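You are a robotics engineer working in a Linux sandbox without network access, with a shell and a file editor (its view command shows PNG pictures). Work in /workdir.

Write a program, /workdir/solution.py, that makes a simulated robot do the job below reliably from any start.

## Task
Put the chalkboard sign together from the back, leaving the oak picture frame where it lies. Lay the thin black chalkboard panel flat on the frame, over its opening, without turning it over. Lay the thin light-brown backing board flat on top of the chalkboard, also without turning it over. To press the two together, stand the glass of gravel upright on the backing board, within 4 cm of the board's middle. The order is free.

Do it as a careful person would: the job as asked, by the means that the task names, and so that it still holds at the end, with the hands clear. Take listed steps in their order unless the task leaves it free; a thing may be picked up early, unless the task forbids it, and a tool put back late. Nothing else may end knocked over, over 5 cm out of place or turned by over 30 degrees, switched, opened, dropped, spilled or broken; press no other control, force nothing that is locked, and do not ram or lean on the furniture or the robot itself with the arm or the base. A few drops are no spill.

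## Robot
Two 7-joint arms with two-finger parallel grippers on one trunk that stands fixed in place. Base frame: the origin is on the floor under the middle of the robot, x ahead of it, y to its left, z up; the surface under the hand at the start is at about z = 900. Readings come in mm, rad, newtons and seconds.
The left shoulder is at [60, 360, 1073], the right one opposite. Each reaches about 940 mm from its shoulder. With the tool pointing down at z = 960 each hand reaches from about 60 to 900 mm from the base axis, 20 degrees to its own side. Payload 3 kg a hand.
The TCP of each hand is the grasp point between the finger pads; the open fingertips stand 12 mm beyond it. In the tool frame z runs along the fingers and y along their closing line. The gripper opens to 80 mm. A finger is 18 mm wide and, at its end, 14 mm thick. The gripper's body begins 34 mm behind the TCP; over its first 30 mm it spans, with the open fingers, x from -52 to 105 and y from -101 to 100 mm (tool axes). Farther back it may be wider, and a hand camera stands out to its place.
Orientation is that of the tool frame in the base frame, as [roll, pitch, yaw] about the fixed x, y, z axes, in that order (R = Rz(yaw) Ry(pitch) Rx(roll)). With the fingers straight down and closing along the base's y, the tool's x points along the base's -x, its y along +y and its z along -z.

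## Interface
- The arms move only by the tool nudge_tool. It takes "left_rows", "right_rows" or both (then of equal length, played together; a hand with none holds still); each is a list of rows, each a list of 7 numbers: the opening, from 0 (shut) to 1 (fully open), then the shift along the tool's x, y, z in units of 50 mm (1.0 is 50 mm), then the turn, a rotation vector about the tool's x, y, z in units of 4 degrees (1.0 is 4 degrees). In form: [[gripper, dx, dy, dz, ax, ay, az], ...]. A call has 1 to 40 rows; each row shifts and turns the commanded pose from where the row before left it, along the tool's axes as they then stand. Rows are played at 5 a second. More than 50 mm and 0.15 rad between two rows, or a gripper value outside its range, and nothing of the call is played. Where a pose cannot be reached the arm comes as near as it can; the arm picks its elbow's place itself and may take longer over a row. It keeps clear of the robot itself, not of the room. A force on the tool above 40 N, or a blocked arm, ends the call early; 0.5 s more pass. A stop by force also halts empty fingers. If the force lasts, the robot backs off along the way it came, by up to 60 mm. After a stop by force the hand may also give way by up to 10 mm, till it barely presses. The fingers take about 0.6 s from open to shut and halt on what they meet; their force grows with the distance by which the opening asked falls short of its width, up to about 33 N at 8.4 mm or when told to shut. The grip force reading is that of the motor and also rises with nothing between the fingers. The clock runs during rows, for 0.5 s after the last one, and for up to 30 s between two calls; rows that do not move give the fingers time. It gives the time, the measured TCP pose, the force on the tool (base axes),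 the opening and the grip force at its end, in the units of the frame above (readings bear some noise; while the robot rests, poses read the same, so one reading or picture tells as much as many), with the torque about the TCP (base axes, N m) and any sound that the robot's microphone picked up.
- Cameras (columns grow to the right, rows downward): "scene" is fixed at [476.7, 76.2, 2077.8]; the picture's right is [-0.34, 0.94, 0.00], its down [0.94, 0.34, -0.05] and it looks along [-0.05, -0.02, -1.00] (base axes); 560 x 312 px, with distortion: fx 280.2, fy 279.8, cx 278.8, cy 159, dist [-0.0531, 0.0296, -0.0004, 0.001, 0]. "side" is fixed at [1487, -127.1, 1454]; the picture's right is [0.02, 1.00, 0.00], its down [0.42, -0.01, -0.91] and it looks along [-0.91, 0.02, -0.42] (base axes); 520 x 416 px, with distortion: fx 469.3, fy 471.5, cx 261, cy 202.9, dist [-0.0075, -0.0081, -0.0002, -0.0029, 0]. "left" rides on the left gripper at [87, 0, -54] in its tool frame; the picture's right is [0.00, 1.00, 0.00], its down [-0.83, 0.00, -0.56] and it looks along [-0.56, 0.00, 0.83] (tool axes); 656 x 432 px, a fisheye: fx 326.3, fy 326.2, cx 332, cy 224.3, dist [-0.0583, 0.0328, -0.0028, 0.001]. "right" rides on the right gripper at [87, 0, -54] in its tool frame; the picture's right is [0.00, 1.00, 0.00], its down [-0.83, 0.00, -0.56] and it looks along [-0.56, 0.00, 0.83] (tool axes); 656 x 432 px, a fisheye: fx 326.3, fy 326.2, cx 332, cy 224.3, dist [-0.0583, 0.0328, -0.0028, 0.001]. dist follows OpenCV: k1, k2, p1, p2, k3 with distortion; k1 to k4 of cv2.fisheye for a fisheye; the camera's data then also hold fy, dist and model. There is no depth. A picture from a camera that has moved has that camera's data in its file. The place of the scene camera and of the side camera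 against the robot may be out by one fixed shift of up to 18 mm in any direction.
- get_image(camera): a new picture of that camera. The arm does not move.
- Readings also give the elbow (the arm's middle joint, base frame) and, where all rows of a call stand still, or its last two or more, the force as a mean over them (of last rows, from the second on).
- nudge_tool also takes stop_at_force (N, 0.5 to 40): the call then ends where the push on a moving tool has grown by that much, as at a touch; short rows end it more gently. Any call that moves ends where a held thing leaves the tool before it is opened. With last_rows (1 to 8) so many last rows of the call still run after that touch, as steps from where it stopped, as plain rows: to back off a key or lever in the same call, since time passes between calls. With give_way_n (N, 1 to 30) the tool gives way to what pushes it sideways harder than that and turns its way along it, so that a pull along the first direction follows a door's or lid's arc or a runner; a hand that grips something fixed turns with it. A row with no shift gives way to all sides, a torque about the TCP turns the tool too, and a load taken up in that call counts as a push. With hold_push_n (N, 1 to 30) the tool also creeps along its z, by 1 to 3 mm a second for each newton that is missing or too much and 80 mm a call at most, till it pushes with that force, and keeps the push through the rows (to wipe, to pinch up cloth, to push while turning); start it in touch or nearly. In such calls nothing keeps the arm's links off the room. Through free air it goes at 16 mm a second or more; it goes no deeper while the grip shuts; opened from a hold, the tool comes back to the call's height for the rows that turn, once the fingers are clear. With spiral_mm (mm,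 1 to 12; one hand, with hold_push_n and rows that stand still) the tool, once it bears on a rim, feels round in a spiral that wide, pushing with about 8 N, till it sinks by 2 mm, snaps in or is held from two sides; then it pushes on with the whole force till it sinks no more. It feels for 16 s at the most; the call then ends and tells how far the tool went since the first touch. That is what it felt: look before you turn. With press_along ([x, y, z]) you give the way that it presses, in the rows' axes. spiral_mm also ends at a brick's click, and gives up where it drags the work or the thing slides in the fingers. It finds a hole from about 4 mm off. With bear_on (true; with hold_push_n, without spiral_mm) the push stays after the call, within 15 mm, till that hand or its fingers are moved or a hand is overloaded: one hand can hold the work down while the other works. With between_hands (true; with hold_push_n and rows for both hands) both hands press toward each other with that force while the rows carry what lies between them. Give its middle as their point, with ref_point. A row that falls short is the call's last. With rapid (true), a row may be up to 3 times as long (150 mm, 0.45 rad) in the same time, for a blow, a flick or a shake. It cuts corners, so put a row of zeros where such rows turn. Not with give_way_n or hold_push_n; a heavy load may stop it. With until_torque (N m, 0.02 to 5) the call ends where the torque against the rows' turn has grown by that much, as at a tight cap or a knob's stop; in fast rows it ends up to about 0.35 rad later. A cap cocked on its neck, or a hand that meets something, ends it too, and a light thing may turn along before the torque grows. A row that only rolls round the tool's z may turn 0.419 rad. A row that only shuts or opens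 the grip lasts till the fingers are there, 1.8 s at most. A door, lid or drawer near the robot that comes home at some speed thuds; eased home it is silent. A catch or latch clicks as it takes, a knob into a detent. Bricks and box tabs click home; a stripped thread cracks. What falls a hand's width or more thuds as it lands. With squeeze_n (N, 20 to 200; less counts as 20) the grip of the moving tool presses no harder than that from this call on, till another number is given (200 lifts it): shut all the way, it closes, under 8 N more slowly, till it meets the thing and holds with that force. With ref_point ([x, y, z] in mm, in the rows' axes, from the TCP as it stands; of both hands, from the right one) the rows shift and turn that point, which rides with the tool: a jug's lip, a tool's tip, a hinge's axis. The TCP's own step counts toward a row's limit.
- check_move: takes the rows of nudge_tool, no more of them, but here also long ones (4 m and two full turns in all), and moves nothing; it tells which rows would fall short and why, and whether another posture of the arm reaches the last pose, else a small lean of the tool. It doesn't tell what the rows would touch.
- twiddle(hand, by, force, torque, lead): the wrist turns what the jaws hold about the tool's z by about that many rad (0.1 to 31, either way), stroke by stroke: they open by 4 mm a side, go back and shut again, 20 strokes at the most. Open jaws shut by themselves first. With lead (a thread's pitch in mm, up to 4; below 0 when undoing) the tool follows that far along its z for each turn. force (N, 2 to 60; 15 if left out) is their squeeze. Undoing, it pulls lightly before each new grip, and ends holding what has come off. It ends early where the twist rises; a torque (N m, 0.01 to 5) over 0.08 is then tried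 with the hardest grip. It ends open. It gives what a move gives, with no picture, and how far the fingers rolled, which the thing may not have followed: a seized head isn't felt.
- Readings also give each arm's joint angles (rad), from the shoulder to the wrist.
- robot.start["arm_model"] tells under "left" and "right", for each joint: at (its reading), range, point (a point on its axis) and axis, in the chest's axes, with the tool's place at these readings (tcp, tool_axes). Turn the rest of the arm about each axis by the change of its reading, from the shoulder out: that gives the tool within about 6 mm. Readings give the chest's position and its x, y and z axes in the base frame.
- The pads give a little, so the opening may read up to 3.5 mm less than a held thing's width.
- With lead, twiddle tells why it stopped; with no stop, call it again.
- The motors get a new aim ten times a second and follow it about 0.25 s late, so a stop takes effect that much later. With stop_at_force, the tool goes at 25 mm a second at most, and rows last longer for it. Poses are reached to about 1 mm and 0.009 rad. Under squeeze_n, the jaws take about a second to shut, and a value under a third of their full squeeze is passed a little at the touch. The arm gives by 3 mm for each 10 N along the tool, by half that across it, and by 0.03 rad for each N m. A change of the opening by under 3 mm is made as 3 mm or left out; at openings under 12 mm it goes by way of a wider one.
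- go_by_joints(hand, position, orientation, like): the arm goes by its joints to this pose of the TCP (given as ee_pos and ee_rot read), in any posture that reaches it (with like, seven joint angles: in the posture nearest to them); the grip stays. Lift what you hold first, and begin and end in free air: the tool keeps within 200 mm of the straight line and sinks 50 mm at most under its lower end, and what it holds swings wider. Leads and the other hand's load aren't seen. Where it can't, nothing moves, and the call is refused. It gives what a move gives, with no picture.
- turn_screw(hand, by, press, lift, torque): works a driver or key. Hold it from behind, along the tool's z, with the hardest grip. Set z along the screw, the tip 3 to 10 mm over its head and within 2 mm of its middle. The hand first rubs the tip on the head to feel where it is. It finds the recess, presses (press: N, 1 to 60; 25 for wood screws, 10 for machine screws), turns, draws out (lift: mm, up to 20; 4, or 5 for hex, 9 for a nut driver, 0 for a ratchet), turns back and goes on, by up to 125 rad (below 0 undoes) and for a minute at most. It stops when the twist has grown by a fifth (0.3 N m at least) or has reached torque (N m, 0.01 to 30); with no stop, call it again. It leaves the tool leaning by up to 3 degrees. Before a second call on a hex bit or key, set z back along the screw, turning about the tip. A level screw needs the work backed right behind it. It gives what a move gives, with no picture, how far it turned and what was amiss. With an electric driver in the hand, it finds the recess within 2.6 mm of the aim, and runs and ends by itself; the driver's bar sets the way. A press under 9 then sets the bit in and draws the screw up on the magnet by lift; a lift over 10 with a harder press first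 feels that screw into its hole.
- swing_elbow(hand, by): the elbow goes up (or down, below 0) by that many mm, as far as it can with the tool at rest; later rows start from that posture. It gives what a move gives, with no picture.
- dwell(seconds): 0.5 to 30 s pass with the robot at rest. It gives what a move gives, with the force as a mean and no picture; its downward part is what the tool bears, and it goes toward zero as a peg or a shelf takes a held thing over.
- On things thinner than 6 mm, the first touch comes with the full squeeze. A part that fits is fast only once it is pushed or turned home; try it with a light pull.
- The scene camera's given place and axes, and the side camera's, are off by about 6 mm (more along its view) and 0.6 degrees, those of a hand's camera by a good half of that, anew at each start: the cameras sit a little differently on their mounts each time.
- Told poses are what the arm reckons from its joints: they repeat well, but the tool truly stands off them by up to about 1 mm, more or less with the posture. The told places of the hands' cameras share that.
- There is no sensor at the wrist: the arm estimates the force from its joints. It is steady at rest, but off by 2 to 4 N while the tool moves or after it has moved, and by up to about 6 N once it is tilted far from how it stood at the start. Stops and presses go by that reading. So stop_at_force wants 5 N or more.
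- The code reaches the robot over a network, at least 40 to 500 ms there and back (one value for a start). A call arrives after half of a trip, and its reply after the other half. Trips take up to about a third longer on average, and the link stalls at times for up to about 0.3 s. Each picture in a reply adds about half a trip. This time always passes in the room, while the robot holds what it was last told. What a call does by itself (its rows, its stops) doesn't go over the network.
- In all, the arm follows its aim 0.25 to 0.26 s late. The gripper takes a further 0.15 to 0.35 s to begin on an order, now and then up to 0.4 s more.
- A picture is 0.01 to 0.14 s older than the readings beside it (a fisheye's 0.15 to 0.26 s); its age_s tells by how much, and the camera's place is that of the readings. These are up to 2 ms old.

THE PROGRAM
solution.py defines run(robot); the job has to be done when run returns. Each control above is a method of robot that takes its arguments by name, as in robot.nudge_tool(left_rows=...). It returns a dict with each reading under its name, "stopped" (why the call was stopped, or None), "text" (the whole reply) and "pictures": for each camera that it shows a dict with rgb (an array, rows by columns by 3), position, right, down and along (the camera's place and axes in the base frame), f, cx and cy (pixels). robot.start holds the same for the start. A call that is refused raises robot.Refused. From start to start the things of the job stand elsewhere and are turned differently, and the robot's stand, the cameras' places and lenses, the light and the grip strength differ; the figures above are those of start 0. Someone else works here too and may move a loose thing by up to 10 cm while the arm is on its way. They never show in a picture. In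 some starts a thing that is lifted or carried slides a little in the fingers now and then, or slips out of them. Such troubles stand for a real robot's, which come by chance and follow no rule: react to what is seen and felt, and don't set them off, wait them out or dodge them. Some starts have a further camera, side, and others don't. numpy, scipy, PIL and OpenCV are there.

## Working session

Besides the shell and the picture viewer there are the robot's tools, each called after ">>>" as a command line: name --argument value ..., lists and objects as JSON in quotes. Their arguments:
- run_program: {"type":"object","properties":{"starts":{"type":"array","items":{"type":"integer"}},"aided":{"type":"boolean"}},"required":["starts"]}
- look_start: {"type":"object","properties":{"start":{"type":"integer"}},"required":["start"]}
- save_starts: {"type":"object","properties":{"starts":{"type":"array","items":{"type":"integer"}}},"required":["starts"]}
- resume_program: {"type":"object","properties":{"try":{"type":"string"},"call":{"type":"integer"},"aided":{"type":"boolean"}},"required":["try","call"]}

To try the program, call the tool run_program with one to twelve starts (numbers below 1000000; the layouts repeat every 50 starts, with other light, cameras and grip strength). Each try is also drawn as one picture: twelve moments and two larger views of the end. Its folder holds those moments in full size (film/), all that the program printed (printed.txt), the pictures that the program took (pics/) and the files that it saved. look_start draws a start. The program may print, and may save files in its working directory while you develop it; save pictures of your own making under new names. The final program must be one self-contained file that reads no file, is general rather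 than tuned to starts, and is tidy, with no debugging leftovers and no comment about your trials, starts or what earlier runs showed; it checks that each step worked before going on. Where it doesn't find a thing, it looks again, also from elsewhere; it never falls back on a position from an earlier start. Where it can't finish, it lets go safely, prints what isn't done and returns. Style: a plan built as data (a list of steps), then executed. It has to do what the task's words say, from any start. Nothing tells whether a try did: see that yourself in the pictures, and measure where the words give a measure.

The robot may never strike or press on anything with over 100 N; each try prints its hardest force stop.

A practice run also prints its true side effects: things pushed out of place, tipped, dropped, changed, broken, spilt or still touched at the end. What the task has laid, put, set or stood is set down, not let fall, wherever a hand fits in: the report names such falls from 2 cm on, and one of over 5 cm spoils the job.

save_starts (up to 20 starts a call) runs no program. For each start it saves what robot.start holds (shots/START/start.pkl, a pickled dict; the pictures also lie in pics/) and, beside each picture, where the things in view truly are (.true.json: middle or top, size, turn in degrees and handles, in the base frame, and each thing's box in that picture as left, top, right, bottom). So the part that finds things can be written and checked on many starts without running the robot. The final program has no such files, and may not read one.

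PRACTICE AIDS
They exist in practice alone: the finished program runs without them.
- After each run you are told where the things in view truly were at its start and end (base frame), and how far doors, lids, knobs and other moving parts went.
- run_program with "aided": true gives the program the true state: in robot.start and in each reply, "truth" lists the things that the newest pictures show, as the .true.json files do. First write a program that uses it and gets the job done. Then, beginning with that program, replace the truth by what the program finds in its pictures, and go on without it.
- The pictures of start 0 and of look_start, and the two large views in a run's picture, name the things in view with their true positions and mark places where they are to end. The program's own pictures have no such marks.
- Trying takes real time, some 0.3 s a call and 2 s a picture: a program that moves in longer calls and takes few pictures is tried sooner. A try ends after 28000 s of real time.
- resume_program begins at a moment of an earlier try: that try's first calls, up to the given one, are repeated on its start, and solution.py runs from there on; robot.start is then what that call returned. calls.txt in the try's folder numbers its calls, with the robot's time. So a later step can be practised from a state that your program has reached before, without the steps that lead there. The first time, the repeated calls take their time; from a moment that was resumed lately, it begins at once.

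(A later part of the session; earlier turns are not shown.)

```bash
cd /workdir; sed -n 275,310p src/e_job.py; cat build.sh; cat dev/wrap.py; cat dev/force3.py; cat dev/ed.py; cat dev/s1.py; ls runs | tail
```

```text
    def drag(self, name, goal):
        end = self.set_fingertips_on(self.hands[name], self.planner.panels[name], goal)
        self.confirm_panel(name)
        self.rub(self.hands[name], [end], step=8, push=DRAG_PUSH)
        self.planner.note_panel(name, goal)

    def pinch(self, name, way, edge):
        """Comes along the way, slips the fingers over the panel's jutting edge and shuts them."""
        hand, panel = self.hands[name], self.planner.panels[name]
        self.rig.opening[hand] = PINCH_OPENING
        self.rig.move(hand, way)
        self.confirm_panel(name)
        if self.rig.feel(hand, edge.grip(hand, panel), step=5, force=9):
            raise Setback(f'the hand met something on its way to the {name}')
        self.rig.set_fingers(hand, 0)
        if not self.rig.holds(hand) or self.rig.width(hand) > 5:
            raise Setback(f'the fingers did not shut on the {name}')

    def turn_panel(self, name, way, edge, slide):
        hand = self.hands[name]
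        self.pinch(name, way, edge)
        self.rig.move(hand, [edge.grip(hand, pose) for pose in slide], step=16, angle=0.06)
        self.planner.note_panel(name, slide[-1])
        self.let_go(hand)

    def let_go(self, hand):
        """Opens the fingers and draws the hand back along them."""
        level = abs(self.rig.pose(hand).R[2, 2]) < 0.2
        self.rig.set_fingers(hand, max(self.rig.opening[hand], PINCH_OPENING) if level else 1, rows=2)
        self.rig.move(hand, [self.rig.pose(hand).backed(STAND_OFF)], step=15)

    def on_frame(self, name):
        return self.planner.over_frame(self.planner.panels[name].p)

    def pickup_of(self, name, edges):
#!/bin/bash
# build.sh dev|final
cd /workdir
if [ "$1" = final ]; then cat src/a_head.py src/b_vision.py src/c_robot.py src/d_plan.py src/e_job.py | grep -v '^ *if DEBUG' > solution.py
else (cat src/a_head.py; echo 'DEBUG=[0]'; cat src/b_vision.py src/c_robot.py src/d_plan.py src/e_job.py dev/wrap.py $2) > solution.py; fi
python3 -m py_compile solution.py; python3 -m pyflakes solution.py 2>/dev/null | head

# ---- development wrapper
import time, pickle, traceback, collections
np.set_printoptions(precision=1, suppress=True, linewidth=200)
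TRUE = {'chalkboard': 'chalkboard panel', 'backing board': 'backing board', 'frame': 'oak picture frame', 'glass': 'glass of gravel'}
TRUTH = {}; CLOCK = [0, 0]; SAVED = []; LOG = open('log.txt', 'w')
def log(*a): print('%3d %4.0f' % tuple(CLOCK), *a, file=LOG, flush=True)
class Spy:
    def __init__(s, r): s.r = r; s.start = r.start; s.Refused = r.Refused
    def __getattr__(s, n):
        def call(**k):
            rep = getattr(s.r, n)(**k); CLOCK[0] += 1; CLOCK[1] = rep.get('time', CLOCK[1])
            if n == 'get_image':
                for t in rep.get('truth') or []: TRUTH[t['name']] = t
            if rep.get('stopped') and 'as much as was asked' not in rep['stopped']:
                h = 'left' if 'left_rows' in k else 'right'
                log('  stopped:', rep['stopped'][:150], np.array(rep[h + '_ee_pos']), rep[h + '_contact_force'])
            return rep
        return call
def err(name, pose):
    t = TRUTH.get(TRUE[name])
    if not t: return ''
    return 'err %s %.1f | z %s tilt %s' % ((pose.p - t['centre'])[:2], np.degrees(wrap(pose.yaw - rad(t['yaw']), np.pi)), t['centre'][2], t.get('tilt'))
def hook(cls, n, before=None, after=None):
    f = getattr(cls, n)
    def g(s, *a, **k):
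        if before: before(s, *a, **k)
        r = f(s, *a, **k)
        if after: after(s, r, *a, **k)
        return r
    setattr(cls, n, g)
def last(tag): return next((d for d in DEBUG[::-1] if isinstance(d, tuple) and isinstance(d[0], str) and d[0] == tag), None)
def sup(): return next((''.join(str(min(9, int(x * 10))) for x in d[0]) for d in DEBUG[::-1] if isinstance(d, tuple) and np.shape(d[0]) == (4,)), '')
def fmt(p): return '%s %.1f' % (p.p[:2], np.degrees(p.yaw))
hook(Job, 'search_panel', after=lambda s, r, n, v: log(' panel', fmt(r), err(n, r)))
hook(Job, 'locate_rebate', after=lambda s, r, h: log(' frame', h, fmt(s.planner.frame), sup(), err('frame', s.planner.frame)))
hook(Job, 'locate_glass', after=lambda s, r, h: log(' glass', h, r, '%.2f %.2f' % DEBUG[-1], err('glass', flat(*r, 0))))
hook(Job, 'confirm_panel', after=lambda s, r, n: log(' confirm', last('confirm')[1], sup(), err(n, s.planner.panels[n])))
hook(Job, 'sight_load', after=lambda s, r, v: log(' hold', r[1] and (round(mismatch(*r), 1), last('droop')[1:], err(s.load.name, r[1])), '|| expected', err(s.load.name, r[0])[:22]))
hook(Job, 'confirm_glass', after=lambda s, r, h: log(' rim', last('rim')[1:]))
hook(Rig, 'holds', after=lambda s, r, h: r or log(' holds', r, s.width(h), s.reply[h + '_finger_force']))
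hook(Job, 'notice_glass', before=lambda s, v: DEBUG.append(('changed',)), after=lambda s, r, v: len(last('changed')) > 1 and log(' CHANGED', last('changed')))
hook(Job, 'drag', before=lambda s, n, g: log(' drag to', fmt(g)))
hook(Job, 'turn_panel', before=lambda s, n, w, e, sl: log(' turn to', fmt(sl[-1]), 'by', e.offset, round(np.degrees(e.slant))))
hook(Job, 'pinch', after=lambda s, r, n, w, e: log(' pinched', e.offset, round(np.degrees(e.slant)), e.depth, s.rig.width(s.hands[n]), s.rig.reply[s.hands[n] + '_finger_force']))
hook(Job, 'touch_down', after=lambda s, r, h, z: log(' touch %.1f w %.1f' % (s.rig.pose(h).p[2] - z, s.rig.width(h)), last('seat') if z > 920 else ''))
hook(Job, 'calibrate', after=lambda s, r, h, *a: log(' mount', h, s.mounts[h].p, np.degrees(Rotation.from_matrix(s.mounts[h].R).as_rotvec())))
hook(Job, 'view', after=lambda s, r, h, p=None: SAVED.append((CLOCK[0] if p is None else -1 - (h == 'left'), h, r.picture, (s.mounts[h].p, s.mounts[h].R), s.casts[h], dict(TRUTH))))
_stayed = glass_stayed
def glass_stayed(*a):
    r = _stayed(*a); log(' stayed', last('stay')[1:], TRUTH[TRUE['glass']]['centre']); return r
def traced(step):
    f = step.action
    def g(job, thing):
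        log(step.words); del DEBUG[1:]
        try: f(job, thing)
        except Exception as e:
            log('SETBACK', e, *[job.rig.angles(h) for h in SIDE if 'way' in str(e)], dict(collections.Counter(d.split()[0] for d in DEBUG[-300:] if isinstance(d, str)))); raise
        if 'other things' in step.words:
            P = job.planner; log(' edge', P.edge, 'glass', P.glass, err('glass', flat(*P.glass, 0)), 'frame', err('frame', P.frame))
            SAVED.append(('solids', P.solids['glue gun'].tree.data, P.solids['clutter'].tree.data))
        if 'seat' in step.words: log(' seated', last('seat'), err(thing, job.planner.frame))
    step.action = g
for _s in PLAN: traced(_s)
MOST_SETBACKS = 5
_run = run
def run(robot):
    t0 = time.process_time()
    try: _run(Spy(robot))
    finally:
        log('cpu %.0f' % (time.process_time() - t0)); pickle.dump(SAVED, open('views.pkl', 'wb'))

PLAN[2:10] = []
_carry = Job.carry; MOST_SETBACKS = 2
def carry(self, way, step=25, angle=0.07):
    hand, rig = self.load.hand, self.rig
    if self.setbacks == 0:
        g = rig.pose(hand); d = np.array([-170., 20, 0])
        rig.move(hand, [g.shifted(d)], step=8); self.load.trail.append(self.load.trail[0].shifted(d))
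        raise Setback('slid')
    if len(self.load.trail) == 1:
        log('PITCH', np.degrees(np.arcsin(-rig.pose(hand).R[2, 2])), rig.pose(hand).p, TRUTH[TRUE['glass']]['centre'])
        _carry(self, way, step, angle)
        for k in range(3):
            for d in ((0, -130, 0), (0, 0, 0)):
                _carry(self, [way[0].shifted(d)], 15, 0.06)
                glass_stayed(self.load.view, self.view(hand), self.load.trail[0].p)
        raise Setback('enough')
Job.carry = carry
_gw = Planner.glass_way
def gw(s, hand, grip, foot, start): return _gw(s, hand, grip, foot, start) or ([grip.shifted(UP*18)] if np.abs(start - s.rig.angles(hand)).max() < 1e-6 else None)
Planner.glass_way = gw
def sub(f,a,b,n=1):
    s=open(f).read(); assert s.count(a)>=1,(f,a); open(f,'w').write(s.replace(a,b) if n==0 else s.replace(a,b,n))
A,V,C,P,J,W=['src/a_head.py','src/b_vision.py','src/c_robot.py','src/d_plan.py','src/e_job.py','dev/wrap.py']
import glob,re,collections
out=collections.defaultdict(list)
for f in sorted(glob.glob('runs/02[1-9]*/log.txt')+glob.glob('runs/03*/log.txt')):
    L=open(f).read().split('\n'); name=None
    for i,l in enumerate(L):
        if 'seat the' in l: name=l.split('seat the ')[1][:5]
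        m=re.search(r'rubbed at (9[45]\d\.\d|96\d\.\d) (\d+)',l)
        if m:
            nx=next((x for x in L[i+1:i+4] if ' panel ' in x),None); pv=next((x for x in L[max(i-3,0):i][::-1] if ' panel ' in x),None)
            if nx and pv:
                g=lambda x:x.split('| z ')[1].replace('.0 tilt ','/')
                out[(name,g(nx),m[2])].append(float(m[1])); out[('trans',name,g(pv),g(nx))].append(1)
for k in sorted(out): print(k, len(out[k]) if k[0]=='trans' else sorted(out[k]))
033_start30
033_start31
033_start32
033_start33
033_start34
033_start35
033_start36
033_start37
033_start38
033_start39
```

```bash
cd /workdir; cat src/b_vision.py
```

```text
# ---------------------------------------------------------------- seeing

# Colours are (log green, log red/green, log green/blue): middle and spread.
TABLE_COLOUR = np.array([4.65, 0.39, 0.38])
COLOURS = {
    'chalkboard': ((4.35, 0.13, 0.08), (0.75, 0.12, 0.10)),
    'backing board': ((4.90, 0.14, 0.22), (0.75, 0.11, 0.10)),
    'gravel': ((4.70, 0.06, 0.07), (1.10, 0.14, 0.14)),
}
TWO_SIDES = 60              # points of an outline; one corner alone fits a rectangle turned the wrong way as well
EDGE_WEIGHTS = np.array([1.0, 2.0, 2.0])


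def likeness(colour, name):
    middle, spread = COLOURS[name]
    return np.exp(-0.5 * (((colour - middle) / spread) ** 4).sum(-1))


def saturation(colour):
    return colour[..., 1] + colour[..., 2]


def ramp(values, low, high):
    return np.clip((values - low) / (high - low), 0, 1)


def ground(x_range, y_range, z, step):
    x, y = np.meshgrid(np.arange(*x_range, step), np.arange(*y_range, step), indexing='ij')
    return np.stack([x, y, np.full(x.shape, z)], -1).astype(float)


class View:
    """A hand camera's picture that can be read at points of the room."""

    def __init__(self, picture, mount, cast):
        self.picture = picture
        axes = np.column_stack([picture[name] for name in ('right', 'down', 'along')])
        self.camera = Pose(np.array(picture['position'], float), axes) @ mount
        red, green, blue = np.log(cv2.GaussianBlur(picture['rgb'].astype('f4'), (0, 0), 0.6) + 6).transpose(2, 0, 1)
        self.colour = (np.dstack([green, red - green, green - blue]) - cast).astype('f4')
        self.dark_lines = cv2.GaussianBlur(green, (0, 0), 2) - green
        self.grain = cv2.GaussianBlur(np.abs(self.dark_lines), (0, 0), 1.5)

    def read(self, points, layer=None):
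        """The layer (the colour if none is given) at these points, and which of them are in sight."""
        picture = self.picture
        x, y, z = np.moveaxis(self.camera.inverse().place(points), -1, 0)
        radius = np.hypot(x, y) + 1e-9
        angle = np.arctan2(radius, z)
        scale = angle * np.polyval([*picture['dist'][::-1], 1], angle ** 2) / radius
        u, v = picture['f'] * x * scale + picture['cx'], picture['fy'] * y * scale + picture['cy']
        on_fingers = (y * scale > 0.235) & (np.abs(x * scale) > 0.27) | (y * scale > 0.55)
        seen = (angle < 1.0) & (u > 1) & (u < self.colour.shape[1] - 2) & (v > 1) & ~on_fingers
        values = cv2.remap(self.colour if layer is None else layer, u.astype('f4'), v.astype('f4'),
                           cv2.INTER_CUBIC, borderMode=cv2.BORDER_REPLICATE)
        return values, seen

    def colour_cast(self):
        """How far this camera's table colour is from the usual one."""
        colour, seen = self.read(ground((420, 900), (-600, 600), TABLE_Z, 10))
        wood = colour[seen & (saturation(colour) > 0.45)]
        return np.median(wood, 0) - TABLE_COLOUR if len(wood) > 100 else np.zeros(3)


@dataclass
class Sighting:
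    pose: Pose
    view: View
    edge: np.ndarray        # the points of its outline that were seen


def best_of(sightings, least=0):
    """The sighting with the most of its outline seen, if more than `least` of the 120 points are; else None."""
    return max((one for one in sightings if one and len(one.edge) > least), key=lambda one: len(one.edge), default=None)


def match_rectangle(grid, evidence, half, bands):
    """The likeliest poses of an outline, each turned differently, judged by bands (from, to, weight) round it."""
    step = grid[1, 0, 0] - grid[0, 0, 0]
    reach = int((np.hypot(*half) + 40) / step)
    x, y = np.mgrid[-reach:reach + 1, -reach:reach + 1] * step
    scores, poses = [], []
    for yaw in rad(np.arange(-90, 90, 3)):
        cos, sin = np.cos(yaw), np.sin(yaw)
        outside = np.maximum(np.abs(x * cos + y * sin) - half[0], np.abs(y * cos - x * sin) - half[1])
        masks = [((outside > low) & (outside <= high), weight) for low, high, weight in bands]
        kernel = sum(mask * weight / mask.sum() for mask, weight in masks).astype('f4')
        score = cv2.filter2D(evidence.astype('f4'), -1, kernel, borderType=cv2.BORDER_CONSTANT)
        scores.append(score.max())
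        poses.append(flat(*grid[np.unravel_index(score.argmax(), score.shape)], yaw))
    peaks = maximum_filter(scores, 5, mode='wrap') == scores
    return [poses[k] for k in np.argsort(scores)[::-1] if peaks[k]][:4]


def fit_outline(view, pose, half, edge_strength, reach, sizes=(0, -2.5, 2.5), drop=lambda normal, distance: 0):
    """Moves a rectangle within its plane onto the edges in the picture; None if they aren't there."""
    offsets = np.arange(-reach - 16, reach + 16.1, 0.5)
    strengths, slopes, feet, normals = [], [], [], []
    for normal, direction, distance, length in sides_of(pose, half):
        along = np.linspace(12 - length, length - 12, 120)
        points = (pose.p - UP * drop(normal, distance) + along[:, None, None] * direction
                  + (distance + offsets)[:, None] * normal)
        colour, seen = view.read(points)
        colour, seen = colour.reshape(30, 4, -1, 3).mean(1), seen.reshape(30, 4, -1).all(1)
        strengths.append(edge_strength(colour) * seen)
        for place in along.reshape(30, 4).mean(1):
            slopes.append([*(normal @ pose.R)[:2], -place, distance / np.mean(half)])
            feet.append(pose.p + distance * normal + place * direction)
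            normals.append(normal)
    strength, slopes = np.concatenate(strengths), np.array(slopes)
    rows = np.arange(len(slopes))

    def strength_at(shifts, source):
        return map_coordinates(source, np.broadcast_arrays(rows[:, None], (shifts - offsets[0]) * 2), order=1)

    votes = gaussian_filter1d(np.minimum(strength, 1), 3, axis=1)
    shifts, best, fit = np.arange(-reach, reach + 0.1), -1, None
    for yaw, size in product(np.linspace(-1, 1, 2 * reach + 1) * reach / 220, sizes):
        vote = strength_at(slopes[:, :2].sum(1)[:, None] * shifts + (slopes[:, 2:] @ (yaw, size))[:, None], votes)
        vote *= 1 - 0.02 * abs(size)
        along_x, along_y = (np.abs(slopes[:, k]) @ vote for k in (0, 1))
        if along_x.max() + along_y.max() > best:
            best = along_x.max() + along_y.max()
            fit = np.array([shifts[along_x.argmax()], shifts[along_y.argmax()], yaw, size])
    for window in (4, 3, 2):
        tried = (slopes @ fit)[:, None] + np.arange(-window, window + 0.01, 0.1)
        values = strength_at(tried, strength)
        peak = values.argmax(1)
        edge = tried[rows, peak]
        weight = np.minimum(values.max(1), 1) * (peak > 0) * (peak < values.shape[1] - 1)
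        for _ in range(4):
            trust = weight / (1 + ((edge - slopes @ fit) / (0.4 * window)) ** 2)
            normal_matrix = slopes.T @ (slopes * trust[:, None]) + np.diag([0.01, 0.01, 100, 2])
            fit = np.linalg.solve(normal_matrix, slopes.T @ (trust * edge))
    good = (weight > 0.4) & (np.abs(edge - slopes @ fit) < 1.5)
    support = good.reshape(4, 30).mean(1)
    if DEBUG: DEBUG.append((support.round(2), fit.round(3)))
    if support.mean() < 0.33 or min(support[0::2].sum(), support[1::2].sum()) < 0.4:
        return None
    return Sighting(pose @ flat(fit[0], fit[1], 0, fit[2]), view, (feet + edge[:, None] * normals)[good])


def fit_panel(view, name, guess, reach=12):
    def edge_strength(colour):
        change = np.linalg.norm(gaussian_filter1d(colour, 2, axis=1, order=1) * EDGE_WEIGHTS, axis=-1)
        inside = np.roll(likeness(colour, name), 9, axis=1) * np.roll(ramp(change, 0.022, 0.008), 12, axis=1)
        return change / 0.025 * gaussian_filter1d(inside, 3, axis=1)

    return fit_outline(view, guess, PANEL_HALF, edge_strength, reach)


def fit_frame(view, guess, reach=8):
    def edge_strength(colour):
        change = gaussian_filter1d(colour, 2.5, axis=1, order=1)
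        wood = np.roll(ramp(saturation(colour), 0.65, 0.9), 8, axis=1)
        return (-saturation(change) + 0.3 * change[..., 0]).clip(0) / 0.022 * gaussian_filter1d(wood, 3, axis=1)

    def drop(normal, distance):
        wall_in_sight = (view.camera.p - guess.p) @ normal > distance
        return FRAME_SHOULDER_Z - TABLE_Z if wall_in_sight else 0

    half = np.subtract(FRAME_HALF, 1.5)
    return fit_outline(view, guess.raised_to(FRAME_SHOULDER_Z), half, edge_strength, reach, drop=drop)


def fit_opening(view, guess, reach=12):
    """The empty frame, measured finely by the rim of its opening: light ledge outside, dark wall inside."""
    def edge_strength(colour):
        return gaussian_filter1d(colour[..., 0], 2, axis=1, order=1).clip(0) / 0.09

    half = np.subtract(PANEL_HALF, LEDGE_WIDTH)
    return fit_outline(view, guess.raised_to(LEDGE_Z), half, edge_strength, reach, sizes=(0,))


def find_panel(view, name, z, table_edge=None):
    grid = ground((160, 960), (-900, 900), z, 5)
    colour, seen = view.read(grid)
    seen &= grid[..., 0] > (table_edge or 0)
    plain = ramp(view.read(grid, view.grain)[0], 0.08, 0.04)
    evidence = (likeness(colour, name) * plain - 0.4) * seen
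    guesses = match_rectangle(grid, evidence, PANEL_HALF, [(-200, -5, 1), (3, 25, -1)])
    return best_of((fit_panel(view, name, guess) for guess in guesses), TWO_SIDES)


def find_frame(view):
    grid = ground((160, 960), (-600, 600), LEDGE_Z, 5)
    seen = view.read(grid)[1]
    evidence = (ramp(view.read(grid, view.grain)[0], 0.02, 0.12) - 0.2) * seen
    rebate = [(-44, -30, 1), (-30, -4, 0.3), (8, 30, -0.3), (-90, -56, -1)]
    guesses = match_rectangle(grid, evidence, FRAME_HALF, rebate)
    return best_of((fit_frame(view, guess) for guess in guesses), TWO_SIDES)


def find_table_edge(view, frame):
    """The x of the table's near edge, from where the wood begins beside the frame."""
    grid = ground((150, 560), (-900, 900), TABLE_Z, 2)
    colour, seen = view.read(grid)
    wood = cv2.erode(((saturation(colour) > 0.42) & seen).astype('u1'), np.ones((6, 1)), anchor=(0, 0))
    first, columns = wood.argmax(0), np.arange(grid.shape[1])
    starts = grid[first, columns]
    beside = Block(frame, FRAME_HALF).distance(starts) > 45
    x = starts[(first > 4) & seen[first - 5, columns] & beside, 0]
    if len(x) < 60:
        return None
    return float(np.median(x[x < np.sort(x)[30] + 8]))


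def ring_mean(values, step, inner, outer):
    reach = int(outer / step) + 1
    radius = np.hypot(*np.mgrid[-reach:reach + 1, -reach:reach + 1]) * step
    ring = ramp(radius, inner - step, inner) * ramp(radius, outer + step, outer)
    return cv2.filter2D(values.astype('f4'), -1, (ring / ring.sum()).astype('f4'), borderType=cv2.BORDER_CONSTANT)


def rim_score(view, grid):
    dark, seen = view.read(grid, view.dark_lines)
    step = grid[1, 0, 0] - grid[0, 0, 0]
    return ring_mean(np.tanh(dark / 0.06) * seen, step, GLASS_RADIUS - 0.5, GLASS_RADIUS + 0.5)


def fit_glass(view, foot, reach):
    """The foot of the glass whose rim fits best within reach of a guess, and how plainly that rim is seen."""
    x, y, z = foot + UP * GLASS_HEIGHT
    size = reach + GLASS_RADIUS + 4
    grid = ground((x - size, x + size), (y - size, y + size), z, 0.5)
    score = rim_score(view, grid) * (np.linalg.norm(grid - (x, y, z), axis=-1) < reach)
    return at_height(grid[np.unravel_index(score.argmax(), score.shape)], foot[2]), score.max()


def find_glass(view, foot_z, least=0.37):
    """The middle of the foot of an upright glass: a dark ring above a heap of grey stones."""
    grid = ground((260, 1120), (-640, 640), foot_z + GLASS_HEIGHT, 2)
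    heap = grid - UP * 60
    colour, seen = view.read(heap)
    stones = likeness(colour, 'gravel') * ramp(view.read(heap, view.grain)[0], 0.02, 0.045) * seen
    score = rim_score(view, grid) * (ring_mean(stones, 2, 0, 22) - ring_mean(stones, 2, 46, 60)).clip(0)
    rim = grid[np.unravel_index(score.argmax(), score.shape)]
    if DEBUG: o = score.copy(); o[np.linalg.norm(grid - rim, axis=-1) < 30] = 0; DEBUG.append((score.max(), o.max()))
    return fit_glass(view, at_height(rim, foot_z), 5)[0] if score.max() > least else None


def glass_stayed(before, after, foot):
    """Whether the gravel of a glass, gripped where it stood, shows in the same place to the gripping hand's camera."""
    heap = before.camera.inverse().place(foot + UP * 35)
    patch, area = (view.read(view.camera.place(heap + ground((-size, size), (-size, size), 0, 0.5)), view.dark_lines)[0]
                   for view, size in ((before, 20), (after, 26)))
    if DEBUG: m = cv2.matchTemplate(area, patch, cv2.TM_CCOEFF_NORMED); DEBUG.append(('stay', round(float(m.max()), 2), (np.array(np.unravel_index(m.argmax(), m.shape)) - 12) / 2))
    return cv2.matchTemplate(area, patch, cv2.TM_CCOEFF_NORMED).max() > 0.5


def find_glue_gun(views):
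    """Points that fill the purple glue gun, the one tall thing about, carved out from several views."""
    grids, filled = [], []
    for z in np.arange(TABLE_Z + GLUE_GUN_HEIGHT, TABLE_Z, -12):
        grids.append(ground((300, 1100), (-300, 700), z, 10))
        purple, bare = 0, False
        for view in views:
            colour, seen = view.read(grids[-1])
            purple += seen & (colour[..., 2] < -0.13) & (colour[..., 1] > 0.06)
            bare |= seen & (colour[..., 1] > 0.2) & (colour[..., 2] > 0.18)
        filled.append((purple >= 2) & ~bare)
    lumps = label(filled, np.ones((3, 3, 3)))[0]
    return np.array(grids)[(lumps > 0) & (np.bincount(lumps.ravel())[lumps] > 60)]


def find_clutter(view, edge, known):
    """Points on the small things that lie about on the table, the known blocks left out."""
    grid = ground((edge + 25, edge + 420), (-880, 880), TABLE_Z + 10, 8)
    grain, seen = view.read(grid, view.grain)
    busy = seen & (grain > 0.07) & np.all([block.distance(grid) > 35 for block in known], 0)
    return grid[cv2.morphologyEx(busy.astype('u1'), cv2.MORPH_OPEN, np.ones((2, 2))) > 0]


def mount_error(sightings):
    """How the camera sits off its told place, from views of one panel; None if they disagree."""
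    first = sightings[0].pose
    prior = np.array([3, 3, 3, rad(0.35), rad(0.35), rad(0.35), 1e3, 1e3, 1e3, 1])

    def mount(values):
        return Pose(values[:3], Rotation.from_rotvec(values[3:6]).as_matrix())

    def misses(values):
        panel, result = first @ flat(values[6], values[7], 0, values[8]), []
        for sighting in sightings:
            told = sighting.view.camera
            camera = told @ mount(values)
            rays = told.inverse().place(sighting.edge) @ camera.R.T
            height = camera.p[2] - first.p[2]
            local = panel.inverse().place(camera.p - rays * height / rays[:, 2:])
            result.append((np.abs(local[:, :2]) - PANEL_HALF).max(1) - values[9] * height / 500)
        return np.concatenate(result)

    values = least_squares(lambda v: np.append(misses(v) / 1.2, v / prior), np.zeros(10), loss='soft_l1').x
    if DEBUG: DEBUG.append((np.abs(misses(values)).mean(), values))
    return mount(values) if np.abs(misses(values)).mean() < 0.8 and np.abs(values / prior).max() < 4 else None
```

```bash
cd /workdir; sed -n 1,215p src/d_plan.py; python3 dev/s1.py; ls runs/033_start33 runs/033_start33/pics | head -80
```

```text
# ---------------------------------------------------------------- planning

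CARRY_Z = 1060.0            # a level hand's body clears the frame from here
PINCH_DEPTH = 12.0          # of the TCP inside a panel's edge, at the least
STAND_OFF = 50.0            # from where a level hand comes to its grip
PINCH_OPENING = 0.4
LAY_RISE = 85.0             # of a panel's held edge when its far edge comes down
HOVER = 22.0
GLASS_LIFT = 34.0           # as much as the grip is deep, so that a glass that slides in the fingers is never dragged
RESTING_Z = {'chalkboard': LEDGE_Z + PANEL_THICK, 'backing board': LEDGE_Z + 2 * PANEL_THICK}
STRAIGHT_DOWN = pointing(0, np.pi / 2)
CARRY_CIRCLES = ((350, CARRY_Z), (325, CARRY_Z), (400, CARRY_Z), (450, CARRY_Z), (350, 1150), (420, 1150))
CARRY_STATIONS = ([(40, 80)], [(40, 80), (-10, 90)], [(40, 64), (5, 86)], [(45, 55), (15, 72), (-10, 85)],
                  [(40, 70), (0, 90), (-45, 50)], [(40, 70), (0, 90), (-35, 65), (-60, 25)],
                  [(45, 95), (0, 100), (-35, 85)])
LAYING_GRIPS = ([(0, 0, 20), (-25, -10, 19), (-40, -15, 16), (0, 0, 12), (-25, -10, 12), (-40, -15, 12)],
                [(25, 10, 12)], [(40, 15, 12)], [(60, 15, 12)], [(80, 15, 12)], [(100, 15, 12)])

PANEL_POINTS = np.array([(x * PANEL_HALF[0], y * PANEL_HALF[1], 0) for x, y in product(np.linspace(-1, 1, 25), repeat=2)
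                         if max(abs(x), abs(y)) == 1 or x % 0.5 == y % 0.5 == 0])
GLASS_POINTS = np.array([GLASS_RADIUS * heading(a) + UP * z for a in rad(np.arange(0, 360, 30)) for z in (0, 50, 100)])


@dataclass
class Edge:
    """A place on a panel's edge at which a level hand takes it."""
    index: int              # which of sides_of()
    offset: float = 0.0     # from the edge's middle, anticlockwise round the panel
    slant: float = 0.0      # of the hand from the edge's normal, anticlockwise
    depth: float = PINCH_DEPTH

    def of(self, panel):
        return sides_of(panel, PANEL_HALF)[self.index]

    def grip(self, hand, panel):
        normal, direction, distance, _ = self.of(panel)
        point = panel.p + (distance - self.depth) * normal + self.offset * direction
        return level_hand(hand, point + UP * 0.5, -turn(UP, self.slant) @ normal)


def sides_facing(hand, pose, degrees):
    """A rectangle's sides, first those that face a bearing counted toward the hand's side."""
    return np.argsort([-normal @ heading(SIDE[hand] * rad(degrees)) for normal, *_ in sides_of(pose, PANEL_HALF)])


def pinches():
    """Places all round a panel at which it may be pinched."""
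    for index, sign in product(range(4), (1, -1)):
        corner = PANEL_HALF[1 - index % 2] - 15
        for offset, slant in [*product((10, 35, 60, 90), (0, 15, -15)), *product([corner], (0, 15, 30, 45))]:
            yield Edge(index, sign * offset, sign * rad(slant))


def carried_balls(hold, points):
    return np.insert(hold.inverse().place(points), 3, 1, axis=1)


def ball_gap(some, others):
    return (cdist(some[:, :3], others[:, :3]) - some[:, 3:] - others[:, 3]).min()


def grip_room(hand, table_edge, x, y, azimuth):
    """Room to spare for a level hand at the table's height: from the table, the shoulder and the arm's limits."""
    cos, sin = np.cos(azimuth), np.sin(azimuth)
    table = table_edge - 9 - x - np.maximum(52 * np.abs(sin) - 34 * cos, 10 * np.abs(sin) + 12 * cos)
    shoulder = np.hypot(x - WRIST * cos - SHOULDER[0], SIDE[hand] * (y - WRIST * sin) - SHOULDER[1]) - 252
    swing = 58 - np.degrees(np.abs(wrap(azimuth + SIDE[hand] * rad(48))))
    return np.minimum(np.minimum(table, shoulder / 5), swing)


class SlideMap:
    """How far a panel at the table's edge, at each place and turn, has yet to slide till it can be picked up."""
    STEP_COST = np.linalg.norm(np.mgrid[-1:2, -1:2, -1:2], axis=0)
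    BARRED = 1e5

    def __init__(self, planner, hand, name, panel, edges):
        self.hand, self.table_edge, self.z = hand, planner.edge, panel.p[2]
        self.x, self.y, self.yaw = np.meshgrid(planner.edge + np.arange(38, 87, 6), SIDE[hand] * np.arange(200, 640, 8),
                                               panel.yaw + rad(np.arange(-72, 73, 3)), indexing='ij')
        table = ground((0, 900), (-900, 900), self.z, 3)
        gaps = np.min([solid.distance(table) + 12 * (key == 'clutter') for key, solid in planner.solids.items()
                       if key not in ('table', name)], 0)
        self.gap = np.min([gaps[np.rint(x / 3).astype(int), np.rint(y / 3).astype(int) + 300]
                           for x, y in map(self.placed, PANEL_POINTS)], 0)
        self.pinches = [(edge, self.room(edge)) for edge in pinches()]
        pinch_room = np.max([room for _, room in self.pinches], 0)
        self.toll = (6 * ramp(self.gap, 22, 0) ** 2 + ramp(pinch_room, 10, 0)
                     + self.BARRED * (np.minimum(self.gap, pinch_room) < 0))
        self.ends = np.array([3 * self.toll + abs(edge.offset) / 10 + 2 * (20 - edge.depth) + 12 * ramp(room, 9, 2)
                              + self.BARRED * (room < 2) for edge, room in zip(edges, map(self.room, edges))])
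        self.spread()

    def placed(self, point):
        cos, sin = np.cos(self.yaw), np.sin(self.yaw)
        return self.x + cos * point[0] - sin * point[1], self.y + sin * point[0] + cos * point[1]

    def room(self, edge):
        hold = edge.grip(self.hand, flat(0, 0, 0, 0))
        return grip_room(self.hand, self.table_edge, *self.placed(hold.p), self.yaw + bearing(hold.R[:, 2]))

    def pose(self, cell):
        return flat(self.x[cell], self.y[cell], self.z, self.yaw[cell])

    def nearest(self, panel):
        far = np.hypot(self.x - panel.p[0], self.y - panel.p[1]) + 200 * np.abs(wrap(self.yaw - panel.yaw))
        return np.unravel_index(far.argmin(), far.shape)

    def spread(self):
        self.to_go, before = self.ends.min(0), None
        while not np.array_equal(self.to_go, before):
            before = self.to_go
            self.to_go = np.minimum(before, grey_erosion(before, structure=-self.STEP_COST, mode='nearest') + self.toll)

    def path(self, cell):
        """The cells from this one to the best end."""
        cells, padded = [cell], np.pad(self.to_go, 1, constant_values=np.inf)
        while self.to_go[cell] < self.ends[(..., *cell)].min():
            around = padded[tuple(slice(k, k + 3) for k in cell)] + np.where(self.STEP_COST, self.STEP_COST, np.inf)
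            cell = tuple(np.add(cell, np.unravel_index(around.argmin(), around.shape)) - 1)
            cells.append(cell)
        return cells

    def strike_out(self, which, cell):
        self.ends[(which, *(slice(max(k - 1, 0), k + 2) for k in cell))] = self.BARRED
        self.spread()


def flank_pose(hand):
    """Halfway between pointing down over the table and lying level beside it."""
    lean = turn(UP, SIDE[hand] * rad(20)) @ turn((1, 0, 0), -SIDE[hand] * rad(45))
    return Pose(mirrored(hand, 360, 620, 1130), lean @ STRAIGHT_DOWN)


def round_shoulder(hand, radius, place, direction):
    """A level hand with its wrist on a circle round the shoulder; degrees outward from ahead, and inward."""
    wrist = mirrored(hand, *SHOULDER) + radius * heading(SIDE[hand] * rad(place))
    direction = heading(-SIDE[hand] * rad(direction))
    return level_hand(hand, at_height(wrist + WRIST * direction, CARRY_Z), direction)


def hoisted(hand, pose, z, radius):
    """The tool raised to a height, its wrist moved out to at least that radius from the shoulder."""
    outward = at_height(pose.backed(WRIST).p - mirrored(hand, *SHOULDER), 0)
    return pose.raised_to(z).shifted(unit(outward) * max(0, radius - np.linalg.norm(outward)))


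def resting_pose(hand, frame, edge, name):
    """The panel in the rebate, its held edge on the side that the hand can reach."""
    poses = [flat(*frame.p[:2], RESTING_Z[name], frame.yaw + half_turn) for half_turn in (0, np.pi)]
    return max(poses, key=lambda pose: edge.of(pose)[0] @ heading(SIDE[hand] * rad(110)))


def propped_pose(rest, edge, rise=LAY_RISE):
    """The panel with its far edge on the ledge, just short of the wall, and its held edge raised."""
    normal, direction, distance, _ = edge.of(rest)
    return rest.turned(rest.p - distance * normal, direction, -np.arcsin(rise / 2 / distance)).shifted(1.5 * normal)


def release_way(tool, rest, edge):
    """From the opened hand on: lowers the held edge on the lower finger, then draws that finger away."""
    normal, direction, distance, _ = edge.of(rest)
    hinge = rest.p - distance * normal + direction * ((tool.p - rest.p) @ direction)

    def finger_at(reach, height, inside, pitch):
        R = turn(direction, np.arcsin(-tool.R[2, 2]) - rad(pitch)) @ tool.R
        lower = -R[:, 1] * np.sign(R[2, 1])
        tip = hinge + normal * reach + UP * (height - PANEL_THICK) + inside * R[:, 2]
        return Pose(tip - OPENING / 2 * lower - FINGERTIP * R[:, 2], R)

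    length = 2 * distance
    lowering = [finger_at(np.sqrt(length ** 2 - height ** 2) - 2, height, inside, pitch)
                for height, inside, pitch in ((41, 16, 30), (28, 10, 48))]
    leaving = [finger_at(length + back, height, 0, 48) for back, height in ((-1, 16.5), (6, 13), (20, 18))]
    return lowering + leaving


class Planner:
    """Knows where things stand and finds ways for the hands among them."""

    def __init__(self, rig):
        self.rig = rig
        self.edge = self.frame = self.glass = None
        self.panels = {}
        self.solids = {f'{hand} column': Block(flat(*mirrored(hand, *SHOULDER), 0), (0, 0), 66) for hand in SIDE}
        self.solids['table'] = Block(flat(1240, 0, TABLE_Z, 0), (1000, 2000), 6)

    def note_table(self, edge):
        self.edge = edge
        self.solids['table'] = Block(flat(edge + 1000, 0, TABLE_Z, 0), (1000, 2000), 7)

    def note_frame(self, frame):
        self.frame = frame
        self.solids['frame'] = Block(frame.raised_to(FRAME_SHOULDER_Z + 4), FRAME_HALF, 4)
        self.solids['rebate'] = Block(frame.raised_to(FRAME_TOP_Z), np.add(PANEL_HALF, 14), 3)

    def note_panel(self, name, pose):
        self.panels[name] = pose
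        self.solids[name] = Block(pose, PANEL_HALF, 4)

    def note_glass(self, foot):
        self.glass = foot
        self.solids['glass'] = Block(flat(*foot[:2], foot[2] + GLASS_HEIGHT - 6, 0), (24, 24), 22)

    def note_obstacles(self, glue_gun, clutter):
        self.solids['glue gun'] = Cloud(glue_gun, 18)
        self.solids['clutter'] = Cloud(np.vstack([clutter, clutter + UP * 18]), 10)

    def over_frame(self, point):
        return self.solids['rebate'].distance(at_height(point, TABLE_Z)) < 0

    def clear(self, balls, without, slack=1):
        """Whether balls (step, ball, 4) keep off the solids, or at least come hardly nearer than they begin."""
        for name, solid in self.solids.items():
            if name not in without:
('backi', '940/0', '65') [955.3, 955.4, 955.4, 955.4, 955.5, 955.5, 955.5, 955.6, 955.6, 955.6, 955.6, 955.7, 955.7, 955.7, 955.7, 955.7, 955.8, 955.8, 955.8, 955.9, 955.9, 955.9, 955.9, 955.9, 955.9, 956.0, 956.0, 956.0, 956.0, 956.0, 956.0, 956.0, 956.0, 956.0, 956.1, 956.1, 956.1, 956.1, 956.1, 956.1, 956.1, 956.1, 956.1, 956.1, 956.2, 956.2, 956.2, 956.2, 956.2, 956.2, 956.2, 956.2, 956.2, 956.3, 956.3, 956.3, 956.3, 956.3, 956.3, 956.3, 956.4, 956.4, 956.4, 956.4, 956.4, 956.5, 956.6, 956.6, 956.6, 956.7, 956.8, 956.8, 956.8]
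('backi', '942/1', '65') [957.1, 957.7]
('chalk', '938/0', '65') [953.6, 953.6, 953.6, 953.7, 953.7, 953.7, 953.8, 953.8, 953.8, 953.9, 953.9, 953.9, 954.0, 954.0, 954.0, 954.1, 954.1, 954.1, 954.1, 954.1, 954.1, 954.1, 954.1, 954.2, 954.2, 954.2, 954.2, 954.2, 954.2, 954.2, 954.3, 954.3, 954.3, 954.3, 954.3, 954.3, 954.4, 954.4, 954.4, 954.4, 954.4, 954.4, 954.4, 954.4, 954.4, 954.4, 954.4, 954.5, 954.5, 954.5, 954.6, 954.6, 954.8, 954.8, 955.0]
('chalk', '941/1', '65') [956.7]
('trans', 'backi', '940/0', '940/0') 42
('trans', 'backi', '942/0', '940/0') 14
('trans', 'backi', '942/1', '940/0') 17
('trans', 'backi', '942/1', '942/1') 2
('trans', 'chalk', '938/0', '938/0') 48
('trans', 'chalk', '941/1', '938/0') 7
('trans', 'chalk', '941/1', '941/1') 1
runs/033_start33:
calls.txt
film
film.png
pics
printed.txt
solution.py

runs/033_start33/pics:
000_left.json
000_left.png
000_right.json
000_right.png
000_scene.json
000_scene.png
000_side.json
000_side.png
003_left.json
003_left.png
006_right.json
006_right.png
009_left.json
009_left.png
013_left.json
013_left.png
017_right.json
017_right.png
020_right.json
020_right.png
024_left.json
024_left.png
026_right.json
026_right.png
031_right.json
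031_right.png
034_left.json
034_left.png
041_right.json
041_right.png
047_left.json
047_left.png
051_right.json
051_right.png
063_right.json
063_right.png
073_right.json
073_right.png
077_right.json
077_right.png
085_right.json
085_right.png
088_right.json
088_right.png
106_right.json
106_right.png
115_right.json
115_right.png
123_right.json
123_right.png
131_right.json
131_right.png
136_right.json
136_right.png
142_left.json
142_left.png
147_right.json
147_right.png
151_left.json
151_left.png
161_left.json
161_left.png
170_left.json
170_left.png
173_left.json
173_left.png
181_left.json
181_left.png
197_left.json
197_left.png
205_left.json
```

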